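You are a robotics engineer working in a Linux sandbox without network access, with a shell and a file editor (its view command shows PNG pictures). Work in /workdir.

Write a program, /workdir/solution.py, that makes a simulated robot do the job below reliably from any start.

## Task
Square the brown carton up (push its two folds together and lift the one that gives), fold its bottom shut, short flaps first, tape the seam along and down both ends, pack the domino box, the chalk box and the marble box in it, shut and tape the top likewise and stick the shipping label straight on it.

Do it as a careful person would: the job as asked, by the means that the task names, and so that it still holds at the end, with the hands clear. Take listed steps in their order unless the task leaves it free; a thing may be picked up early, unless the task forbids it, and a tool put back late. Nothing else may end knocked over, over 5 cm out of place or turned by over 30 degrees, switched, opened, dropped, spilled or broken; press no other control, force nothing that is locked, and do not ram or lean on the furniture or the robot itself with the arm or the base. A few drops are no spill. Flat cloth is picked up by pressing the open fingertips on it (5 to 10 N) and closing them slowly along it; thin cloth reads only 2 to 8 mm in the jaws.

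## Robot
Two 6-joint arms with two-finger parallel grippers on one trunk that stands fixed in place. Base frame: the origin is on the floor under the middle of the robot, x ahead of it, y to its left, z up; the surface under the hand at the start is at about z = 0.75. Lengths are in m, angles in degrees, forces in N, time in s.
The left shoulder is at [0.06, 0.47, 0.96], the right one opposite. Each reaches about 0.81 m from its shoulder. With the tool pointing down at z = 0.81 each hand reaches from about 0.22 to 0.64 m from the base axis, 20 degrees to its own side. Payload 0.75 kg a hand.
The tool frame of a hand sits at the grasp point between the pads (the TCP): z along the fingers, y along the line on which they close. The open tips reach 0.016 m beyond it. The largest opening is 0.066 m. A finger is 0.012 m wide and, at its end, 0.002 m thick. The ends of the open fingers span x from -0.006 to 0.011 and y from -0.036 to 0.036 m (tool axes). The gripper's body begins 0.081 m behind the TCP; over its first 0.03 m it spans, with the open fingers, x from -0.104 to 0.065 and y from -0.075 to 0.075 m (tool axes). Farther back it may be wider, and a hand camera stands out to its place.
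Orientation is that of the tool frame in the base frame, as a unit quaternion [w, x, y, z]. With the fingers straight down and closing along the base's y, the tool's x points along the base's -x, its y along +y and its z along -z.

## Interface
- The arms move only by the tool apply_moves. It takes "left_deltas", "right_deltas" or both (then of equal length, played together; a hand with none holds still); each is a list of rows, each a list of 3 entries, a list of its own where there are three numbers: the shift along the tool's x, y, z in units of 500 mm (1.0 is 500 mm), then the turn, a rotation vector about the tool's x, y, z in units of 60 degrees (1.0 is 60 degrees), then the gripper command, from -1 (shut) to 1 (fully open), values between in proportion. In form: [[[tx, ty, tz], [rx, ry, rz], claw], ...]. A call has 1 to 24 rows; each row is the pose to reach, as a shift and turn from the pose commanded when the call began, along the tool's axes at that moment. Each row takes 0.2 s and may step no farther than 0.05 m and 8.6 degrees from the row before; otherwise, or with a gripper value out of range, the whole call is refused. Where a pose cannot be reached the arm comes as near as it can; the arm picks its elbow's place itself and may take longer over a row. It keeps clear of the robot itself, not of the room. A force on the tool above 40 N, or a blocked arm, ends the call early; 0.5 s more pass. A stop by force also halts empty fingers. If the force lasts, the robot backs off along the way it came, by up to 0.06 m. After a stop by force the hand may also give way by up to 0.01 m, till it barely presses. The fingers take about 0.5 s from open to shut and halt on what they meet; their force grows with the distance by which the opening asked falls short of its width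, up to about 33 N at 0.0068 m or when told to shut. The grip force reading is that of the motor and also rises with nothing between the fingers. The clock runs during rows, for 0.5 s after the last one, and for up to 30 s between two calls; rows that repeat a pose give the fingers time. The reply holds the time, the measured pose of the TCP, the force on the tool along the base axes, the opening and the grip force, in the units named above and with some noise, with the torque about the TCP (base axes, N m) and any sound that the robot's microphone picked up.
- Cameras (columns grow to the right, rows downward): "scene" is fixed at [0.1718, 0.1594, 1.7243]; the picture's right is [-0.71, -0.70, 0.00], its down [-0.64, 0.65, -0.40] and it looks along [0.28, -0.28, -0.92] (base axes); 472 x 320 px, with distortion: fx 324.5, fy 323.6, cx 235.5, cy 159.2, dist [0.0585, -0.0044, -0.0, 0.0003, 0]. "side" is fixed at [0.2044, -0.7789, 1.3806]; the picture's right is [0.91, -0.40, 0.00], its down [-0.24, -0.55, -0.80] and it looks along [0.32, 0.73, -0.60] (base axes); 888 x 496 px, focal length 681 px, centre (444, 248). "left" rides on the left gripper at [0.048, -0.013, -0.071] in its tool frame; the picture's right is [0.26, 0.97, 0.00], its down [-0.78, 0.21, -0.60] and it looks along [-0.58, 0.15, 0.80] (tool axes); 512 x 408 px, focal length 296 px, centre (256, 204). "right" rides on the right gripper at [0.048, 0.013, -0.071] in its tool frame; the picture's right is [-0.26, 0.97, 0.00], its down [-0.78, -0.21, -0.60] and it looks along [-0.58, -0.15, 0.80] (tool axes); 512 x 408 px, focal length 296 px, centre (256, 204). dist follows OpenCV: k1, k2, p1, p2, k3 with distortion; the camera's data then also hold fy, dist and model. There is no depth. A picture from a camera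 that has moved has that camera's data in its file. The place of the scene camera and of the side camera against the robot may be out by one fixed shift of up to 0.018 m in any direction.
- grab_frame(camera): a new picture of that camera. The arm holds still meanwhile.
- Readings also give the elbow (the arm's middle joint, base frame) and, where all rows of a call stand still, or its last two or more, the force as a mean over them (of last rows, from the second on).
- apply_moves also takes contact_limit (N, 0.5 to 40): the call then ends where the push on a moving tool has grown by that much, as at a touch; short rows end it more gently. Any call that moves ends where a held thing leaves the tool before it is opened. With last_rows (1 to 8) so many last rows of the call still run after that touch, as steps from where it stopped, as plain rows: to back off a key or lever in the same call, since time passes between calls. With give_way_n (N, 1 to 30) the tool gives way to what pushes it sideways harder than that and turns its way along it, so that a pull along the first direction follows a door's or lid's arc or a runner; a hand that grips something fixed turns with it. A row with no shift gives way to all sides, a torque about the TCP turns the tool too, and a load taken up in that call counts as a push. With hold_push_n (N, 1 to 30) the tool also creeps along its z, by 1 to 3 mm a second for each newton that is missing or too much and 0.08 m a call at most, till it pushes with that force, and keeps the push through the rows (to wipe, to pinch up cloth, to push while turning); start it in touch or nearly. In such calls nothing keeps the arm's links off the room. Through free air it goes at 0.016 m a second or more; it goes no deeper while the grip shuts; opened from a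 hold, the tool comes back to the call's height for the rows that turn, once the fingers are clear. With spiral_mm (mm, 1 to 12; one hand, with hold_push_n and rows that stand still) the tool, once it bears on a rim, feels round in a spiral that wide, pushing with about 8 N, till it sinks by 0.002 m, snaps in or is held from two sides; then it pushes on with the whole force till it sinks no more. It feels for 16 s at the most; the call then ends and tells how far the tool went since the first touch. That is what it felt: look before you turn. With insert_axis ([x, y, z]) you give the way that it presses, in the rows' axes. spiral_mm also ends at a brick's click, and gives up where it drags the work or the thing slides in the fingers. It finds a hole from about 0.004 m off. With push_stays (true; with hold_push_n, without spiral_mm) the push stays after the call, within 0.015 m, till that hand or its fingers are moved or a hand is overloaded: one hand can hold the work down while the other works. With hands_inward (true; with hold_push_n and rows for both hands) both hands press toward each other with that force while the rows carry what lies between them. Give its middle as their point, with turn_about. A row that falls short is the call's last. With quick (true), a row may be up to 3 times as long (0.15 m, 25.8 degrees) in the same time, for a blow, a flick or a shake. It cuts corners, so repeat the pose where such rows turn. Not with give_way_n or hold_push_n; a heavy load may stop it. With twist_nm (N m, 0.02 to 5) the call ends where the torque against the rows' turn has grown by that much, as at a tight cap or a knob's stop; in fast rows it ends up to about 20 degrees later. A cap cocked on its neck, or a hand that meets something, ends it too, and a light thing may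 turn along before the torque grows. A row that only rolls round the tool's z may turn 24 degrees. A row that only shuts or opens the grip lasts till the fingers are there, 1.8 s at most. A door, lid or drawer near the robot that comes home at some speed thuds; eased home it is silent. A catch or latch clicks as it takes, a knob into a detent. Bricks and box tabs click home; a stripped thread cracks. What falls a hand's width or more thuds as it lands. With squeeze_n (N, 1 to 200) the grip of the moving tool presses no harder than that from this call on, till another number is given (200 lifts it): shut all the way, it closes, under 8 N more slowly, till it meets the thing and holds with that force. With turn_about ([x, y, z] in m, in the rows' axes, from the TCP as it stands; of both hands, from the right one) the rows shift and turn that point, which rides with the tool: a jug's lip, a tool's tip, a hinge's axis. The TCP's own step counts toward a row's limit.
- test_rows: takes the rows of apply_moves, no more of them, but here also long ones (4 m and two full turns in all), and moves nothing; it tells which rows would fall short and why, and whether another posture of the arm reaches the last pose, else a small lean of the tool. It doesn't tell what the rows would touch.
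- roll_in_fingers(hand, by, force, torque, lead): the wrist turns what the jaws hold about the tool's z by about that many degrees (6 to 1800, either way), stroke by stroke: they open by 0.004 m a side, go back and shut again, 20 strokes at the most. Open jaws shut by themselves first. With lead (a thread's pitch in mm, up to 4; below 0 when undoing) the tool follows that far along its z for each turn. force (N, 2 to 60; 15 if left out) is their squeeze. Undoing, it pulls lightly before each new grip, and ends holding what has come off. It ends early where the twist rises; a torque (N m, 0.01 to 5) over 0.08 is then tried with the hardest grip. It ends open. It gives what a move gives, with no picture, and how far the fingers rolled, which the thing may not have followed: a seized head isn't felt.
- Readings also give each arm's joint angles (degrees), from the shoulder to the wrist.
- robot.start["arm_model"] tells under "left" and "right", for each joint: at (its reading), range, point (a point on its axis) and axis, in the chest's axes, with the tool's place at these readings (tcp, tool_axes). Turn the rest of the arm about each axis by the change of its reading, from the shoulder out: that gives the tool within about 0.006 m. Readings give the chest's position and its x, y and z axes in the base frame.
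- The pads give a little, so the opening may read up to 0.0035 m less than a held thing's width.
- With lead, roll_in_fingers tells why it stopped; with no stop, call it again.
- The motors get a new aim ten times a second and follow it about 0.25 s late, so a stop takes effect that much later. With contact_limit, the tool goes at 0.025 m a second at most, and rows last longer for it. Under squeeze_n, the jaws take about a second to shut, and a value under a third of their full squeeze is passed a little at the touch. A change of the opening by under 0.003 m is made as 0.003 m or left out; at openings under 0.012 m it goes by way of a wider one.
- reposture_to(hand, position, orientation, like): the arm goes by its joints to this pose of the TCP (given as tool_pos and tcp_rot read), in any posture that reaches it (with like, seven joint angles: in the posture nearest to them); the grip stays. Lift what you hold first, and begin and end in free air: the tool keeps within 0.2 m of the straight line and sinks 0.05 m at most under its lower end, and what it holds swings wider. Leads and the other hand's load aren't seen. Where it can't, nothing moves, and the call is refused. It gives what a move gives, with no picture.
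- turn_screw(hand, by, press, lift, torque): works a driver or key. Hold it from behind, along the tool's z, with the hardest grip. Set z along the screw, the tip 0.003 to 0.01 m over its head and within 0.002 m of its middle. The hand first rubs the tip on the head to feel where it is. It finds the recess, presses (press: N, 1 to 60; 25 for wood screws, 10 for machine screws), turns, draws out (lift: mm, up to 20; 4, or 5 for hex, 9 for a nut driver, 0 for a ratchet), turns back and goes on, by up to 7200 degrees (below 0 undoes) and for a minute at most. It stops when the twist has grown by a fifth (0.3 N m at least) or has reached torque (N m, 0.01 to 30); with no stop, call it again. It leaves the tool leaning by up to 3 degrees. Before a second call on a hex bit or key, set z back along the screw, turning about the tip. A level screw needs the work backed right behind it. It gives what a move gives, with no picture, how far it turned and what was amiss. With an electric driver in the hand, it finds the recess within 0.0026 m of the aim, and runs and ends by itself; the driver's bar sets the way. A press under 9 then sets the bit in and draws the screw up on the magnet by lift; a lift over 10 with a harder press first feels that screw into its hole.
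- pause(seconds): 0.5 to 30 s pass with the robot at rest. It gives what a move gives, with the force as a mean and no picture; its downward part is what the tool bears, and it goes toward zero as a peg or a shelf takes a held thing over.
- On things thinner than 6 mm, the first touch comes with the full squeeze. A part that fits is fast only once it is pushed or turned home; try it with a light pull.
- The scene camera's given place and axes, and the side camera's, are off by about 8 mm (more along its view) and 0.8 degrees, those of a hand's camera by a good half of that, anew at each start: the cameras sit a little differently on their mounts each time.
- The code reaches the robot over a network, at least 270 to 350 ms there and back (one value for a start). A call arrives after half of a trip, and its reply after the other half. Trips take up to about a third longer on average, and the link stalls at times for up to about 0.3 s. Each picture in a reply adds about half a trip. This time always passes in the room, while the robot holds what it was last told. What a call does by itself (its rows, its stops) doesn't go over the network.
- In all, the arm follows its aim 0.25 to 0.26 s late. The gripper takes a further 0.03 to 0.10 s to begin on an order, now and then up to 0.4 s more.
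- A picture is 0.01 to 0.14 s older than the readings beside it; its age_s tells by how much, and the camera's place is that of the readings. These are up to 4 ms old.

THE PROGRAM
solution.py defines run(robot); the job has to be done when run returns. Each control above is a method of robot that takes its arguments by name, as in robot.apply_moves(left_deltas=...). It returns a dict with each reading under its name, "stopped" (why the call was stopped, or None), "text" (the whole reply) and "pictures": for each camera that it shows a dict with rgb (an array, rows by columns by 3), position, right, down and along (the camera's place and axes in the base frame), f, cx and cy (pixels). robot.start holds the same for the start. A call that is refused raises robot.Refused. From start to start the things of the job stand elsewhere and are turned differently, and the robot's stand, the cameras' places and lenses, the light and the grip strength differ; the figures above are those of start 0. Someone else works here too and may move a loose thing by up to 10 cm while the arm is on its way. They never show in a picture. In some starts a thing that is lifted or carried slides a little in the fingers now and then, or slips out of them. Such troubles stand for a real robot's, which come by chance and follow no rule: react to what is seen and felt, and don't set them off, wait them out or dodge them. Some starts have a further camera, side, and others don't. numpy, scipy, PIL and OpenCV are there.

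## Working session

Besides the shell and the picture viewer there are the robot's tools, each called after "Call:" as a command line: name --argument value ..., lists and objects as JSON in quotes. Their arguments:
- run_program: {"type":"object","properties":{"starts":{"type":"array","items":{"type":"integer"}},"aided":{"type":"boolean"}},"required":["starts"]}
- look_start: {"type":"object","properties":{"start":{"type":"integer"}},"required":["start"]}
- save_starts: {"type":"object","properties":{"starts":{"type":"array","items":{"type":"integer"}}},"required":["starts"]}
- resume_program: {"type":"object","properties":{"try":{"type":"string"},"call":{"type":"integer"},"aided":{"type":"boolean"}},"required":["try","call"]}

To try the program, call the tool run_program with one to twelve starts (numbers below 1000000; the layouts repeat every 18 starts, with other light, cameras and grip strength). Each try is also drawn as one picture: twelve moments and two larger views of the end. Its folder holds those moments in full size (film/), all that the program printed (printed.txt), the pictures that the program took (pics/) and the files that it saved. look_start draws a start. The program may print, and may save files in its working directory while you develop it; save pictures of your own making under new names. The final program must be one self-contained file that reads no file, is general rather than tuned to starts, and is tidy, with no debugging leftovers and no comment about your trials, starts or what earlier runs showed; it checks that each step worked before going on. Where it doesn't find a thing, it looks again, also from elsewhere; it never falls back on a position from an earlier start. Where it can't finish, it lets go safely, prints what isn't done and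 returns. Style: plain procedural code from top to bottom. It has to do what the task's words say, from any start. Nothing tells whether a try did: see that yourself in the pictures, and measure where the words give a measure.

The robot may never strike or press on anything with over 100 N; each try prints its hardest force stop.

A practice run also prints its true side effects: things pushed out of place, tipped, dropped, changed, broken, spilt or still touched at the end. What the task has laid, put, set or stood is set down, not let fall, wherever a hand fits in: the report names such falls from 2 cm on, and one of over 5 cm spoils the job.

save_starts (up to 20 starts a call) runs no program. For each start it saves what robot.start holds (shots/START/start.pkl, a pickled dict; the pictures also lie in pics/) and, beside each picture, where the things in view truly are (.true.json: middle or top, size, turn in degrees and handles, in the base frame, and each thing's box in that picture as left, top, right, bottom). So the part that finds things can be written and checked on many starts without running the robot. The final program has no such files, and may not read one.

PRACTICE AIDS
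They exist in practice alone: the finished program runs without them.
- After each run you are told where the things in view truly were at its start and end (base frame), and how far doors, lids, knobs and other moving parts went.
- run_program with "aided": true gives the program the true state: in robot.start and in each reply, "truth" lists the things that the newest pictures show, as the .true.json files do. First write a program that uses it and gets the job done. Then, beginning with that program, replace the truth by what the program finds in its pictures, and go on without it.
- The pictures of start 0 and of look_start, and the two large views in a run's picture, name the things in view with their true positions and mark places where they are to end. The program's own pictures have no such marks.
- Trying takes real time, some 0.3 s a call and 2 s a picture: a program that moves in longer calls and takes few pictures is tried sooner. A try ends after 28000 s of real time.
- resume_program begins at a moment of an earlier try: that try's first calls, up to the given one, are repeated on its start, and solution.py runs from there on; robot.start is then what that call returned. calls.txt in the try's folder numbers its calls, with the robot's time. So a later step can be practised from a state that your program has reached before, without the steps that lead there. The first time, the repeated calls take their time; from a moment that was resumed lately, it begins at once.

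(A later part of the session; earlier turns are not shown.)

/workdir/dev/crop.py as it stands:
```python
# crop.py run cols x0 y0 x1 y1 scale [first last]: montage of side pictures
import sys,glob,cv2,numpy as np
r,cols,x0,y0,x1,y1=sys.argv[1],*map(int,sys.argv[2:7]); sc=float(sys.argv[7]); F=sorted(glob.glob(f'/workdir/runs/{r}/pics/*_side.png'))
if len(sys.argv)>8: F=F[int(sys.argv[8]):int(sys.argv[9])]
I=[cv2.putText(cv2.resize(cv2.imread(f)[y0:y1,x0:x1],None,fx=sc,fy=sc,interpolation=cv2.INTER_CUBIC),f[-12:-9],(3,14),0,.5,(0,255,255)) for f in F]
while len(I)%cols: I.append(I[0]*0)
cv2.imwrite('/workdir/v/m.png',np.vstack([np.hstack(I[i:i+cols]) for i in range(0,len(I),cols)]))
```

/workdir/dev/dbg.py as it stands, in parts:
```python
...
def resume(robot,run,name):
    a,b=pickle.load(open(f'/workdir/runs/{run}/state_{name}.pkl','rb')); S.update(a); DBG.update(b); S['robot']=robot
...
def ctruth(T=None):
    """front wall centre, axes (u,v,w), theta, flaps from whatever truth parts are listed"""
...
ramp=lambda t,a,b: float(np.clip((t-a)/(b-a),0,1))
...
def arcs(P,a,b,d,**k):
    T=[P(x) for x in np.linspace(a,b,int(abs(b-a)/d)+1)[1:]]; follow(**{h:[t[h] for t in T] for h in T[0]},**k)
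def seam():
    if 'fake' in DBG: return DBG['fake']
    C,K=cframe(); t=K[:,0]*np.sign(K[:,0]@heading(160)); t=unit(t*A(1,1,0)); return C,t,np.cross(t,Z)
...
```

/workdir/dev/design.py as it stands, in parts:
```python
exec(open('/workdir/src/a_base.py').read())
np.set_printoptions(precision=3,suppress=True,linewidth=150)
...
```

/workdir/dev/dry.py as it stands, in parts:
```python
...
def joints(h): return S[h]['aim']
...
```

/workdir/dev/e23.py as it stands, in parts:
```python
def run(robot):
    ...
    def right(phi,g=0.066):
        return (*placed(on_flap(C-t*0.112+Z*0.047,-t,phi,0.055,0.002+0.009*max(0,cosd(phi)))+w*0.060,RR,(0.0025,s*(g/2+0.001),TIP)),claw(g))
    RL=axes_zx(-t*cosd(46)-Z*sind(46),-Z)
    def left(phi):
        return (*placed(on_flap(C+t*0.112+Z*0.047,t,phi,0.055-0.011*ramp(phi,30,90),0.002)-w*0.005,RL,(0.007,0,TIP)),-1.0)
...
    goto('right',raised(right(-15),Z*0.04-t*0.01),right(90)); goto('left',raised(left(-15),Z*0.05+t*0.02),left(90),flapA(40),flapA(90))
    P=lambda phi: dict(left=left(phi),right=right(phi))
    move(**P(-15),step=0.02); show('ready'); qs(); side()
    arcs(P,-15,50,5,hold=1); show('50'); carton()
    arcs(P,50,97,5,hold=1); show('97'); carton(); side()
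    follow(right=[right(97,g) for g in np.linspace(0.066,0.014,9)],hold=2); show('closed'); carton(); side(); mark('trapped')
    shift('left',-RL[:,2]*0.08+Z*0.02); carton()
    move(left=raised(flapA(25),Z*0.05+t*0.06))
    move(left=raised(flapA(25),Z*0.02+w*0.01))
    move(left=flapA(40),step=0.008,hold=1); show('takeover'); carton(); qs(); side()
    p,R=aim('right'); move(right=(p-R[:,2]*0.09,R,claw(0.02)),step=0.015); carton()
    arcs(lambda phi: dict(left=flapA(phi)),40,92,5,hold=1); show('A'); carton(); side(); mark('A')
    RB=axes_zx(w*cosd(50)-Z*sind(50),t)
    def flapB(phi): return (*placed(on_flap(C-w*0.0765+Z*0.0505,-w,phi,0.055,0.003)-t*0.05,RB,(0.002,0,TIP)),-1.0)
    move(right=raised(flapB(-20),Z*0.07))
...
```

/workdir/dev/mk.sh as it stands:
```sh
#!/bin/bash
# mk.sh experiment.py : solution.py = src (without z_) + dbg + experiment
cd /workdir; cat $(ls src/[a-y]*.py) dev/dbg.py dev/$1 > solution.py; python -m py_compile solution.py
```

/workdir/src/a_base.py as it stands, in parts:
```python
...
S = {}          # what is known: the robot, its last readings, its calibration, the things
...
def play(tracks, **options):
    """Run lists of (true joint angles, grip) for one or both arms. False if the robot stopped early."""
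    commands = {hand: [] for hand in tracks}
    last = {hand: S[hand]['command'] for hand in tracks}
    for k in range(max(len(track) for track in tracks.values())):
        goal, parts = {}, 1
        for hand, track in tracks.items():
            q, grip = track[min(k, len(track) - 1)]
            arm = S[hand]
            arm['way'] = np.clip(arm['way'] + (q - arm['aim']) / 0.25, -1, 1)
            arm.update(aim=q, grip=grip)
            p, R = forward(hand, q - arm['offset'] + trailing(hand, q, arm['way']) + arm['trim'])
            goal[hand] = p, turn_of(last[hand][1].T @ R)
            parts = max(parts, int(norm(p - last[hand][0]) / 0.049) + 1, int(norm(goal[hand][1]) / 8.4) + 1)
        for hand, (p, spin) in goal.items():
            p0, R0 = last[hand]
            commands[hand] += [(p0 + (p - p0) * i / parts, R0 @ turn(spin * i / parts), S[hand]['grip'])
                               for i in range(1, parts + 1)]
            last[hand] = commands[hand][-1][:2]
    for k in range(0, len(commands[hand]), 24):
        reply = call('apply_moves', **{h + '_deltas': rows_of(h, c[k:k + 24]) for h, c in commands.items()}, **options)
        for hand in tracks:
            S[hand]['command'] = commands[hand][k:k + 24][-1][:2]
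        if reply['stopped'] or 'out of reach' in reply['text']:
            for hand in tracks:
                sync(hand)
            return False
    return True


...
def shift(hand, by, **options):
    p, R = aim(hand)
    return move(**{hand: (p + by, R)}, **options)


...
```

View /workdir/v/m.png

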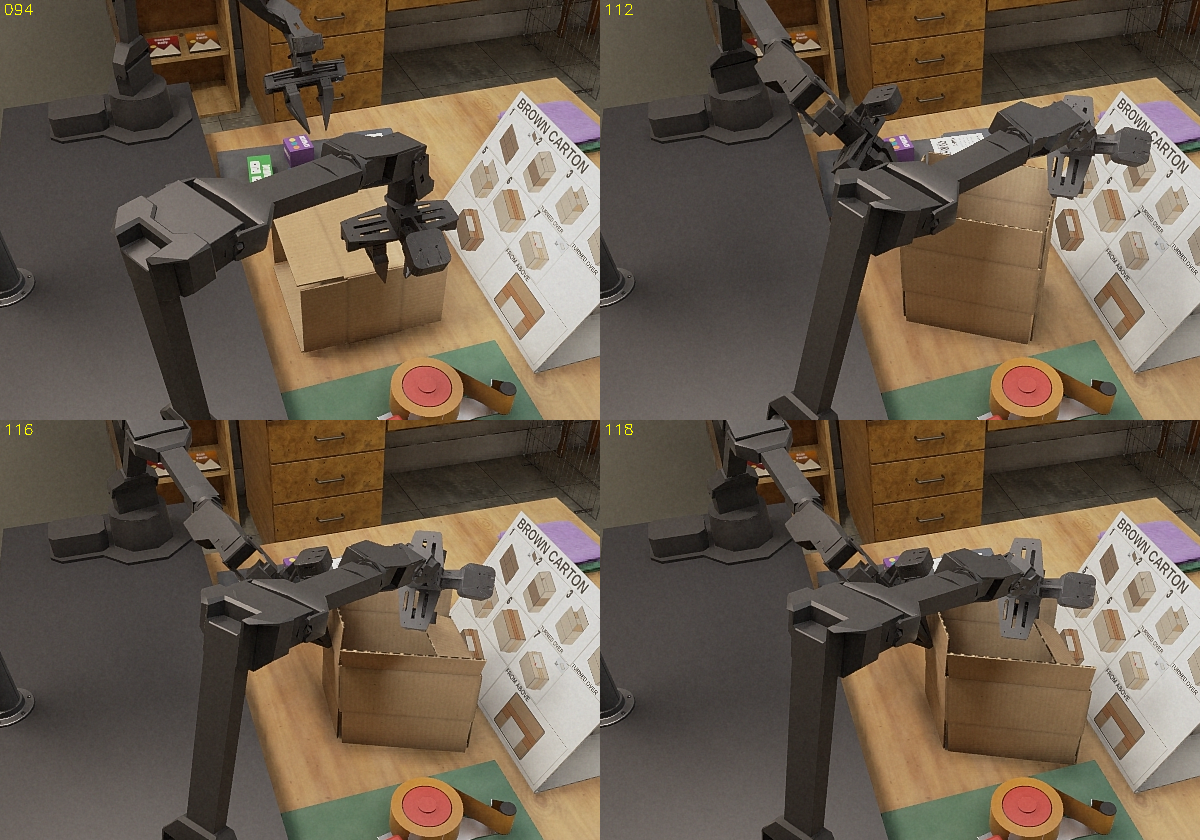

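```bash
cd /workdir
python - <<'E'
s=open('/workdir/src/a_base.py').read()
s=s.replace("""    last = {hand: S[hand]['command'] for hand in tracks}
""","""    last = {hand: S[hand]['command'] for hand in tracks}
    for hand in tracks:
        S[hand]['aim'] = joints(hand)
""")
open('/workdir/src/a_base.py','w').write(s)
s=open('/workdir/dev/e23.py').read()
a=s.index("    resume("); b=s.index("    RR=axes")
s=s[:a]+"    resume(robot,'036_start1','stand'); C,t,w=seam()\n"+s[b:]
s=s.replace("-w*0.005,RL","+w*(0.046-0.046*ramp(phi,65,97)),RL").replace("+w*0.060,RR","+w*(0.052+0.008*ramp(phi,30,70)),RR")
s=s.replace("    arcs(P,50,97,5,hold=1);","    if abs(ctruth()[2]-90)>5: return\n    arcs(P,50,97,4,hold=1);")
s=s.replace("    shift('left',-RL","    if max(ctruth()[3].get('fbo',30),0)<20: return\n    shift('left',-RL")
open('/workdir/dev/e24.py','w').write(s)
E
python dev/dry.py e24.py; dev/mk.sh e24.py
```

```text
ok
```

Call:
resume_program --try "036_start1" --call 80 --aided true

```text
start 1: the program ran to its end; ended at 208 s after 39 calls; force stops 4, the hardest at 65 N; side effects: parcel right top is still touched; picture: runs/037_start1/film.png
truly, at the start (base frame, m): domino box middle [0.273, 0.247, 0.773], turned -98.0 degrees; brown carton inside top [0.317, -0.008, 0.828], turned -90.0 degrees; chalk box middle [0.361, 0.214, 0.77], turned -91.0 degrees; marble box middle [0.375, 0.323, 0.778], turned -87.0 degrees; shipping label middle [0.487, 0.228, 0.831], turned -95.0 degrees; brown carton left wall middle [0.362, 0.027, 0.758], turned to 2.0 degrees (shut 90.0, open 0.0); brown carton front bottom flap middle [0.273, -0.009, 0.752], turned to 0.0 degrees (shut 90.0, open 0.0); brown carton left bottom flap middle [0.277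, 0.027, 0.758], turned to 0.0 degrees (shut 90.0, open 0.0); brown carton back wall middle [0.363, -0.158, 0.761], turned to 178.0 degrees (shut 90.0, open 0.0); brown carton front top flap middle [0.451, -0.008, 0.752], turned to 0.0 degrees (shut 90.0, open 0.0); brown carton left top flap middle [0.447, 0.028, 0.758], turned to 0.0 degrees (shut 90.0, open 0.0); brown carton back bottom flap middle [0.274, -0.158, 0.761], turned to 0.0 degrees (shut 90.0, open 0.0); brown carton back top flap middle [0.452, -0.157, 0.761], turned to 0.0 degrees (shut 90.0, open 0.0); black packing board middle [0.391, 0.272, 0.753], turned -95.0 degrees; brown carton right wall middle [0.363, -0.193, 0.754], turned to 2.0 degrees (shut 90.0, open 0.0); brown carton right bottom flap middle [0.278, -0.194, 0.754], turned to -0.0 degrees (shut 90.0, open 0.0)
truly, at the end (base frame, m): brown carton middle [0.378, -0.218, 0.867], turned 154.0 degrees; domino box middle [0.273, 0.247, 0.773], turned -98.0 degrees; chalk box middle [0.361, 0.214, 0.77], turned -91.0 degrees; marble box middle [0.375, 0.323, 0.778], turned -87.0 degrees; shipping label middle [0.487, 0.228, 0.831], turned -95.0 degrees; brown carton front top flap middle [0.348, -0.134, 0.864], turned to 1.3 degrees (shut 90.0, open 0.0); brown carton right top flap middle [0.272, -0.16, 0.976], turned to 1.1 degrees (shut 90.0, open 0.0); brown carton right wall middle [0.3, -0.24, 0.98], turned to 87.1 degrees (shut 90.0, open 0.0); brown carton back top flap middle [0.204, -0.184, 0.865], turned to 0.8 degrees (shut 90.0, open 0.0); brown carton right bottom flap middle [0.323, -0.309, 0.953], turned to 49.6 degrees (shut 90.0, open 0.0); brown carton left top flap middle [0.283, -0.165, 0.754], turned to 1.0 degrees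 (shut 90.0, open 0.0); brown carton back wall middle [0.233, -0.268, 0.869], turned to 92.9 degrees (shut 90.0, open 0.0); brown carton front bottom flap middle [0.411, -0.3, 0.871], turned to -5.7 degrees (shut 90.0, open 0.0); brown carton left wall middle [0.31, -0.245, 0.756], turned to 87.1 degrees (shut 90.0, open 0.0); brown carton left bottom flap middle [0.334, -0.313, 0.787], turned to 46.4 degrees (shut 90.0, open 0.0); brown carton back bottom flap middle [0.261, -0.352, 0.872], turned to -1.0 degrees (shut 90.0, open 0.0)
truly, parts that move: brown carton left wall turns from 90 (shut) to 0 (open) degrees: 2 at the start, 2 to 90.9 on the way, 87.1 at the end; brown carton front bottom flap turns from 90 (shut) to 0 (open) degrees: 0 at the start, -11.2 to 28.1 on the way, -5.7 at the end; brown carton left bottom flap turns from 90 (shut) to 0 (open) degrees: 0 at the start, 0 to 88.1 on the way, 46.4 at the end; brown carton back wall turns from 90 (shut) to 0 (open) degrees: 178 at the start, 45.1 to 178 on the way, 92.9 at the end; brown carton front top flap turns from 90 (shut) to 0 (open) degrees: 0 at the start, -2.6 to 2.9 on the way, 1.3 at the end; brown carton left top flap turns from 90 (shut) to 0 (open) degrees: 0 at the start, 0 to 2.4 on the way, 1 at the end; brown carton back bottom flap turns from 90 (shut) to 0 (open) degrees: 0 at the start, -5.3 to 4 on the way, -1 at the end; brown carton back top flap turns from 90 (shut) to 0 (open) degrees: 0 at the start, 0 to 5.8 on the way, 0.8 at the end
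, 39, -17], [37, 17, 98, 19, 24, 55]]
    carton  mid [ 380 -173  889] u [ 0.91 -0.41  0.  ] v [ 0.08  0.18 -0.98] th 90.0 babo=-1 fbo=9 ft=-1 lbo=72 lt=0 rbo=73 rt=-0
98 A l [364 -56 943] err [-0.5  0.4 -0.6] [ 0.4 -0.1 -0. ] F [1.2, -0.6, 2.8] gap 0.0658 
98 A r [ 440 -161 1004] err [ 0.7 -0.4 -0.6] [-0.1  0.2 -0.1] F [5.3, 3.6, -1.1] gap 0.0202 
    carton  mid [ 379 -174  888] u [ 0.91 -0.41  0.  ] v [ 0.08  0.17 -0.98] th 90.0 babo=-1 fbo=9 ft=-1 lbo=72 lt=0 rbo=73 rt=-0
MARK A call 99
   >> 102 ['stopped in row 22 (right hand): the force on the tool passed its limit at 40 N (the readings are from after the stop); the commanded pose is now the m']
103 B l [363 -56 940] err [-1.6  0.6 -3.7] [ 0.6 -0.2 -0.1] F [0.7, -0.4, -1.2] gap 0.0659 
103 B r [ 429 -170 1005] err [-0.3  0.2  0.8] [-0.1 -0.1  0.2] F [-0.4, 0.7, 10.4] gap 0.0158 
    carton  mid [ 360 -177  890] u [ 0.88 -0.47 -0.05] v [ 0.06  0.21 -0.98] th 89.9 babo=-1 fbo=8 ft=-1 lbo=69 lt=1 rbo=69 rt=-0
106 over l [351 -87 944] err [9.5 6.8 3.4] [ 0.9 -1.1  0.3] F [0.2, 9.6, 1.6] gap 0.0652 
106 over r [ 430 -174 1004] err [ 0.8 -3.3 -0.5] [-1.3 -1.3  1.5] F [-0.9, -8.6, 10.1] gap 0.0174 
    carton  mid [ 369 -195  888] u [ 0.95 -0.3  -0.01] v [ 0.05  0.2  -0.98] th 89.9 babo=-1 fbo=8 ft=-1 lbo=69 lt=1 rbo=69 rt=-0
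    carton  mid [ 344 -228  963] u [ 0.99 -0.17  0.03] v [ 0.11  0.53 -0.84] th 89.9 babo=-1 bat=1 fbo=8 ft=3 lbo=69 lt=1 rbo=69 rt=-0
    q  [[63, 33, 73, 4, 34, -6], [23, -16, 113, 32, 48, 37]]
MARK shut call 108
   >> 109 ['stopped (right hand): the force on the tool passed its limit at 60 N (the readings are from after the stop); the commanded pose is now the measured on']
   >> 111 ['stopped in row 5 (right hand): the force on the tool passed its limit at 48 N (the readings are from after the stop); the commanded pose is now the me']
    gun in tool [  28. -107.  150.] [ 116. -131.  121.] pivot 18 inplane 5 []
   >> 114 ['stopped in row 3 (right hand): the force on the tool passed its limit at 65 N (the readings are from after the stop); the commanded pose is now the me']
    gun in tool [  37. -111.  145.] [ 124. -134.  113.] pivot 20 inplane 4 []
   >> 117 ['stopped in row 15 (right hand): the held thing left the tool; the commanded pose is now the measured one']
118 over l [344 -95 949] err [ 2.  -1.5  8.3] [-0.8 -0.1  0.4] F [-0.6, -1.8, 0.4] gap 0.0659 
118 over r [ 506 -263 1173] err [ 0.2  0.1 -2. ] [-0.2  0.2 -0.1] F [-2.0, -0.7, 0.5] gap 0.0 
   no gun
MARK gun call 119
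```

```bash
cd /workdir && ls runs | tail -8 && ls dev src
```

```text
030_start1
031_start1
032_start1
033_start1
034_start1
035_start1
036_start1
037_start1
dev:
ba1.py
ba2.py
ba3.py
crop.py
dbg.py
design.py
dry.py
e1.py
e10.py
e11.py
e12.py
e13.py
e14.py
e15.py
e16.py
e17.py
e18.py
e19.py
e2.py
e20.py
e21.py
e22.py
e23.py
e24.py
e3.py
e4.py
e5.py
e6.py
e7.py
e8.py
e9.py
kin.py
lay.py
lib0.py
mk.sh
mont.py
mosaic0.py
t.py
u.py
vis0.py

src:
a_base.py
b_calib.py
c_room.py
```

```bash
cd /workdir && cat dev/e24.py && cat dev/dbg.py
```

```text
def run(robot):
    resume(robot,'036_start1','stand'); C,t,w=seam()
    RR=axes_zx(w*sind(40)-Z*cosd(40)-t*0.1,t); s=-np.sign(RR[2,1])
    def right(phi,g=0.066):
        return (*placed(on_flap(C-t*0.112+Z*0.047,-t,phi,0.055,0.002+0.009*max(0,cosd(phi)))+w*(0.052+0.008*ramp(phi,30,70)),RR,(0.0025,s*(g/2+0.001),TIP)),claw(g))
    RL=axes_zx(-t*cosd(46)-Z*sind(46),-Z)
    def left(phi):
        return (*placed(on_flap(C+t*0.112+Z*0.047,t,phi,0.055-0.011*ramp(phi,30,90),0.002)+w*(0.046-0.046*ramp(phi,65,97)),RL,(0.007,0,TIP)),-1.0)
    RA=axes_zx(turn(-Z*35)@(-t*cosd(50)-Z*sind(50)),-Z); sa=-np.sign(RA[:,1]@w)
    def flapA(phi,r=0.06): return (*placed(on_flap(C+w*0.0765+Z*0.0505,w,phi,r,0.002)+t*0.085,RA,(0.007,sa*0.035,TIP)),1.0)
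    goto('right',raised(right(-15),Z*0.04-t*0.01),right(90)); goto('left',raised(left(-15),Z*0.05+t*0.02),left(90),flapA(40),flapA(90))
    P=lambda phi: dict(left=left(phi),right=right(phi))
    move(**P(-15),step=0.02); show('ready'); qs(); side()
    arcs(P,-15,50,5,hold=1); show('50'); carton()
    if abs(ctruth()[2]-90)>5: return
    arcs(P,50,97,4,hold=1); show('97'); carton(); side()
    follow(right=[right(97,g) for g in np.linspace(0.066,0.014,9)],hold=2); show('closed'); carton(); side(); mark('trapped')
    if max(ctruth()[3].get('fbo',30),0)<20: return
    shift('left',-RL[:,2]*0.08+Z*0.02); carton()
    move(left=raised(flapA(25),Z*0.05+t*0.06))
    move(left=raised(flapA(25),Z*0.02+w*0.01))
    move(left=flapA(40),step=0.008,hold=1); show('takeover'); carton(); qs(); side()
    p,R=aim('right'); move(right=(p-R[:,2]*0.09,R,claw(0.02)),step=0.015); carton()
    arcs(lambda phi: dict(left=flapA(phi)),40,92,5,hold=1); show('A'); carton(); side(); mark('A')
    RB=axes_zx(w*cosd(50)-Z*sind(50),t)
    def flapB(phi): return (*placed(on_flap(C-w*0.0765+Z*0.0505,-w,phi,0.055,0.003)-t*0.05,RB,(0.002,0,TIP)),-1.0)
    move(right=raised(flapB(-20),Z*0.07))
    move(right=flapB(-15),step=0.02)
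    arcs(lambda phi: dict(right=flapB(phi)),-15,93,5,hold=1); show('B'); carton(); side()
    shift('left',-w*0.043,step=0.005,hold=1); shift('left',-Z*0.003,hold=1); show('over'); carton()
    shift('right',Z*0.1-w*0.08); carton(); side(); qs(); mark('shut')
    G=A(0.358,-0.389,0.785); a=heading(10); b=np.cross(Z,a); DBG['load']=None
    P=G+a*GA-b*0.017-Z*0.004; R=axes_zx(-Z,-a)
    R1=gunR(-55,t); N=ROLLER+A(0,0,0.029); N0=P+R@N; path=[placed(N0+Z*0.012*np.sqrt(1-Rk[2,2]**2),Rk,N) for _,Rk in between((P,R),(P,R1),18)]
    over=placed(C-t*0.15+Z*0.11,gunR(5,t),ROLLER)
    goto('right',(P+Z*0.15,R,1.0),*path,*between(path[-1],over,5)); move(right=(P,R),step=0.02); set_grip('right',-1,hold=4); gun(); DBG['load']=GUNPTS
    follow(right=path); gun()
    shift('right',Z*0.22)
    move(right=over); show('over'); gun(); side(); mark('gun')


# ---- dev only
import pickle, os, time
np.set_printoptions(precision=4, suppress=True, linewidth=170)
DBG={'n':0,'T':{},'quiet':False}
START=int(os.getcwd().split('start')[-1]) if 'start' in os.getcwd() else -1
_call=call; _picture=picture
def call(name,**kw):
    r=_call(name,**kw); DBG['n']+=1
    if r.get('truth'):
        DBG['now']={t['name']:t for t in r['truth']}; DBG['T'].update(DBG['now'])
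    if 'time' in r:
        extra=[l for l in r['text'].split('\n') if not l.startswith(('time','left_','right_','chest','left joints','right joints','stops so far'))]
        if extra and not DBG['quiet']: print('   >>',DBG['n'],[e[:150] for e in extra])
    return r
def picture(hand):
    s=_picture(hand); pickle.dump(dict(s,n=DBG['n'],truth=DBG.get('now')),open('shot_%03d.pkl'%DBG['n'],'wb')); return s
def mark(name):
    print('MARK',name,'call',DBG['n']); pickle.dump(({k:v for k,v in S.items() if k!='robot'},DBG),open(f'state_{name}.pkl','wb'))
def resume(robot,run,name):
    a,b=pickle.load(open(f'/workdir/runs/{run}/state_{name}.pkl','rb')); S.update(a); DBG.update(b); S['robot']=robot
def truth_start(robot):
    DBG['now']={t['name']:t for t in robot.start.get('truth') or []}; DBG['T'].update(DBG['now'])
def show(tag='',hands='lr'):
    for h in HANDS:
        if h[0] in hands:
            p,R=pose(h); a=aim(h)
            print(DBG['n'],tag,h[0],np.round(p*1000).astype(int),'err',np.round((p-a[0])*1000,1),np.round(turn_of(R@a[1].T),1),'F',S['read'][h+'_wrist_force'],'gap',gap(h),S['read']['stopped'] or '')
def carton(tag=''):
    T=DBG['now']; s=' '.join(''.join(w[:2] for w in n.split()[2:])+'=%.0f'%t['now'] for n,t in sorted(T.items()) if 'now' in t)
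    c=T.get('brown carton'); print('    carton',tag,(c['centre'],c['yaw'],c['tilt']) if c else None,s)
def side(): call('grab_frame',camera='side' if 'side' in DBG.get('cams',['side']) else 'scene')
def fixcal():
    for h in HANDS: S[h]['friction']=np.ones(6)
def look_pose(hand,eye,target,down):
    Rc=axes_zy(np.array(target)-np.array(eye),np.array(down,float))@turn([-10,0,0]); R=Rc@S[hand]['mount'][1].T
    return np.array(eye)-R@S[hand]['mount'][0],R
DOWN=np.diag([-1.,1,-1])
def A(*v): return np.array(v,float)
def ctruth(T=None):
    """front wall centre, axes (u,v,w), theta, flaps from whatever truth parts are listed"""
    T=T or DBG['now']; P={n[13:]:t for n,t in T.items() if n.startswith('brown carton ') and 'pivot' in t}
    w=[P[n]['now'] for n in('left wall','right wall') if n in P]+[180-P[n]['now'] for n in('back wall',) if n in P]
    t=w[0] if w else DBG.get('theta',90); DBG['theta']=t
    e=A(-cosd(t),0,sind(t)); n=A(sind(t),0,cosd(t)); a=A(.11,0,.0015); b=A(-.11,0,.0015); U,V=X,Y
    M={'left wall':(a+.15*e,-V),'right wall':(b,-V),'back wall':(b+.15*e,-V)}
    for end,s in(('bottom',-1),('top',1)):
        M[f'front {end} flap']=(s*.0505*V,-s*U); M[f'back {end} flap']=(b+.15*e+A(.11,0,.00175)+s*.0505*V,s*U)
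        M[f'left {end} flap']=(a+.075*e+n*.00175+s*.047*V,-s*e); M[f'right {end} flap']=(b+.075*e-n*.00175+s*.047*V,s*e)
    ks=[k for k in P if k in M]
    if len(ks)<2: return None
    # (u,v,w) is left-handed: mirror v to fit
    F=A(1,-1,1); m=np.array([M[k][0]*F for k in ks]); d=np.array([P[k]['pivot'] for k in ks])
    H=(d-d.mean(0)).T@(m-m.mean(0))+0.01*sum(np.outer(P[k]['axis'],M[k][1]*F) for k in ks)
    Uu,_,Vt=np.linalg.svd(H); R=Uu@np.diag([1,1,np.linalg.det(Uu@Vt)])@Vt
    return d.mean(0)-R@m.mean(0),R*F,t,{''.join(x[0] if x not in('back','bottom') else x[:2] for x in k.split()[:2]):P[k]['now'] for k in ks if 'flap' in k}
def carton(tag=''):
    c=ctruth()
    if c is None: print('    carton',tag,'not listed'); return
    O,R,t,f=c; mid=O+R@A(-.075*cosd(t),0,.075*sind(t)+.0015)
    print('    carton',tag,'mid',np.round(mid*1000).astype(int),'u',np.round(R[:,0],2),'v',np.round(R[:,1],2),'th %.1f'%t,' '.join('%s=%.0f'%kv for kv in sorted(f.items())))
ramp=lambda t,a,b: float(np.clip((t-a)/(b-a),0,1))
def cframe():
    O,R,t,f=ctruth(); return O+R@A(-.075*cosd(t),0,.075*sind(t)+.0015),np.column_stack([R[:,0],R[:,2],R[:,1]])
def qs(tag=''): print('    q',tag,[np.round(joints(h)).astype(int).tolist() for h in HANDS])
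BOX=A(.1135,.0785,.1255)
def turned_path(C,K,C1,K1,lift=0.035,n=18):
    spin=turn_of(K1@K.T); out=[(C+Z*lift*f,K) for f in(.3,.65,1)]
    for f in np.linspace(0,1,n)[1:]:
        T=turn(spin*f)@K; c=C+(C1-C)*f; c[2]=.75+lift+np.abs(T[2])@BOX; out.append((c,T))
    return out
def short_pose(C,out,phi,yaw,r=0.05,lean=None):
    lean=30-16*ramp(phi,10,110) if lean is None else lean
    hinge=C+out*0.1118+Z*0.047; d=Z*cosd(phi)-out*sind(phi); n=out*cosd(phi)+Z*sind(phi)
    z=-Z*cosd(lean)-out*sind(lean); R=turn(z*yaw)@axes_zx(z,-out)
    return (*placed(hinge+d*r+n*(0.002+0.004*abs(cosd(phi))),R,(0.002,0,TIP)),-1.0)
def arcs(P,a,b,d,**k):
    T=[P(x) for x in np.linspace(a,b,int(abs(b-a)/d)+1)[1:]]; follow(**{h:[t[h] for t in T] for h in T[0]},**k)
def seam():
    if 'fake' in DBG: return DBG['fake']
    C,K=cframe(); t=K[:,0]*np.sign(K[:,0]@heading(160)); t=unit(t*A(1,1,0)); return C,t,np.cross(t,Z)
def on_flap(hinge,out,phi,r,off):
    return hinge+(Z*cosd(phi)-out*sind(phi))*r+(out*cosd(phi)+Z*sind(phi))*off
def goto(h,P,*then):
    W=postures(h,[P,*then])
    if not W: raise Failed(f'no posture {h} '+str([[(lambda q:None if q is None else np.round(q).astype(int).tolist())(inverse(h,x[0],x[1],near=A(0,0,0,0,b,0))) for x in ([P,*then][::max(1,len(then)//4)])] for b in(900,-900)]))
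    reposture(h,W[0][0]); move(**{h:P})
def raised(P,d): return (P[0]+d,*P[1:])

def expect(C,t): pass
GA=-0.048
ROLLER=A(-(0.1415-GA),-0.0335,-0.004)
def gunR(n,t):
    a=-Z*cosd(n)+t*sind(n); b=-Z*sind(n)-t*cosd(n); return np.column_stack([-a,b,np.cross(-a,b)])
GUNPTS=np.array([(GA-a,b+0.017,z) for z in(-0.033,0.026) for a,b in [(.037+.0535*cosd(k),.009+.0535*sind(k)) for k in range(0,360,30)]+[(.1415+.012*cosd(k),-.0505+.012*sind(k)) for k in range(0,360,60)]+[(.13,-.0245),(0,-.035),(.07,-.05)]]+[(GA-a,b,z) for a in(-.153,-.12,-.09) for b in(-.012,.012) for z in(-.018,.01)])
def gun():
    g=DBG['now'].get('red tape gun')
    if not g: print('   no gun'); return
    p,R=pose('right'); c=R.T@(g['centre']-p); hd=R.T@(g['handles'][0]-p); d=c-hd
    print('    gun in tool',np.round(c*1000),np.round(hd*1000),'pivot %.0f inplane %.0f'%(np.degrees(np.arctan2(d[2],-d[0])),np.degrees(np.arcsin(d[1]/norm(d)))-10.3),[n for n in DBG['now'] if 'tape' in n and 'gun' not in n])
```

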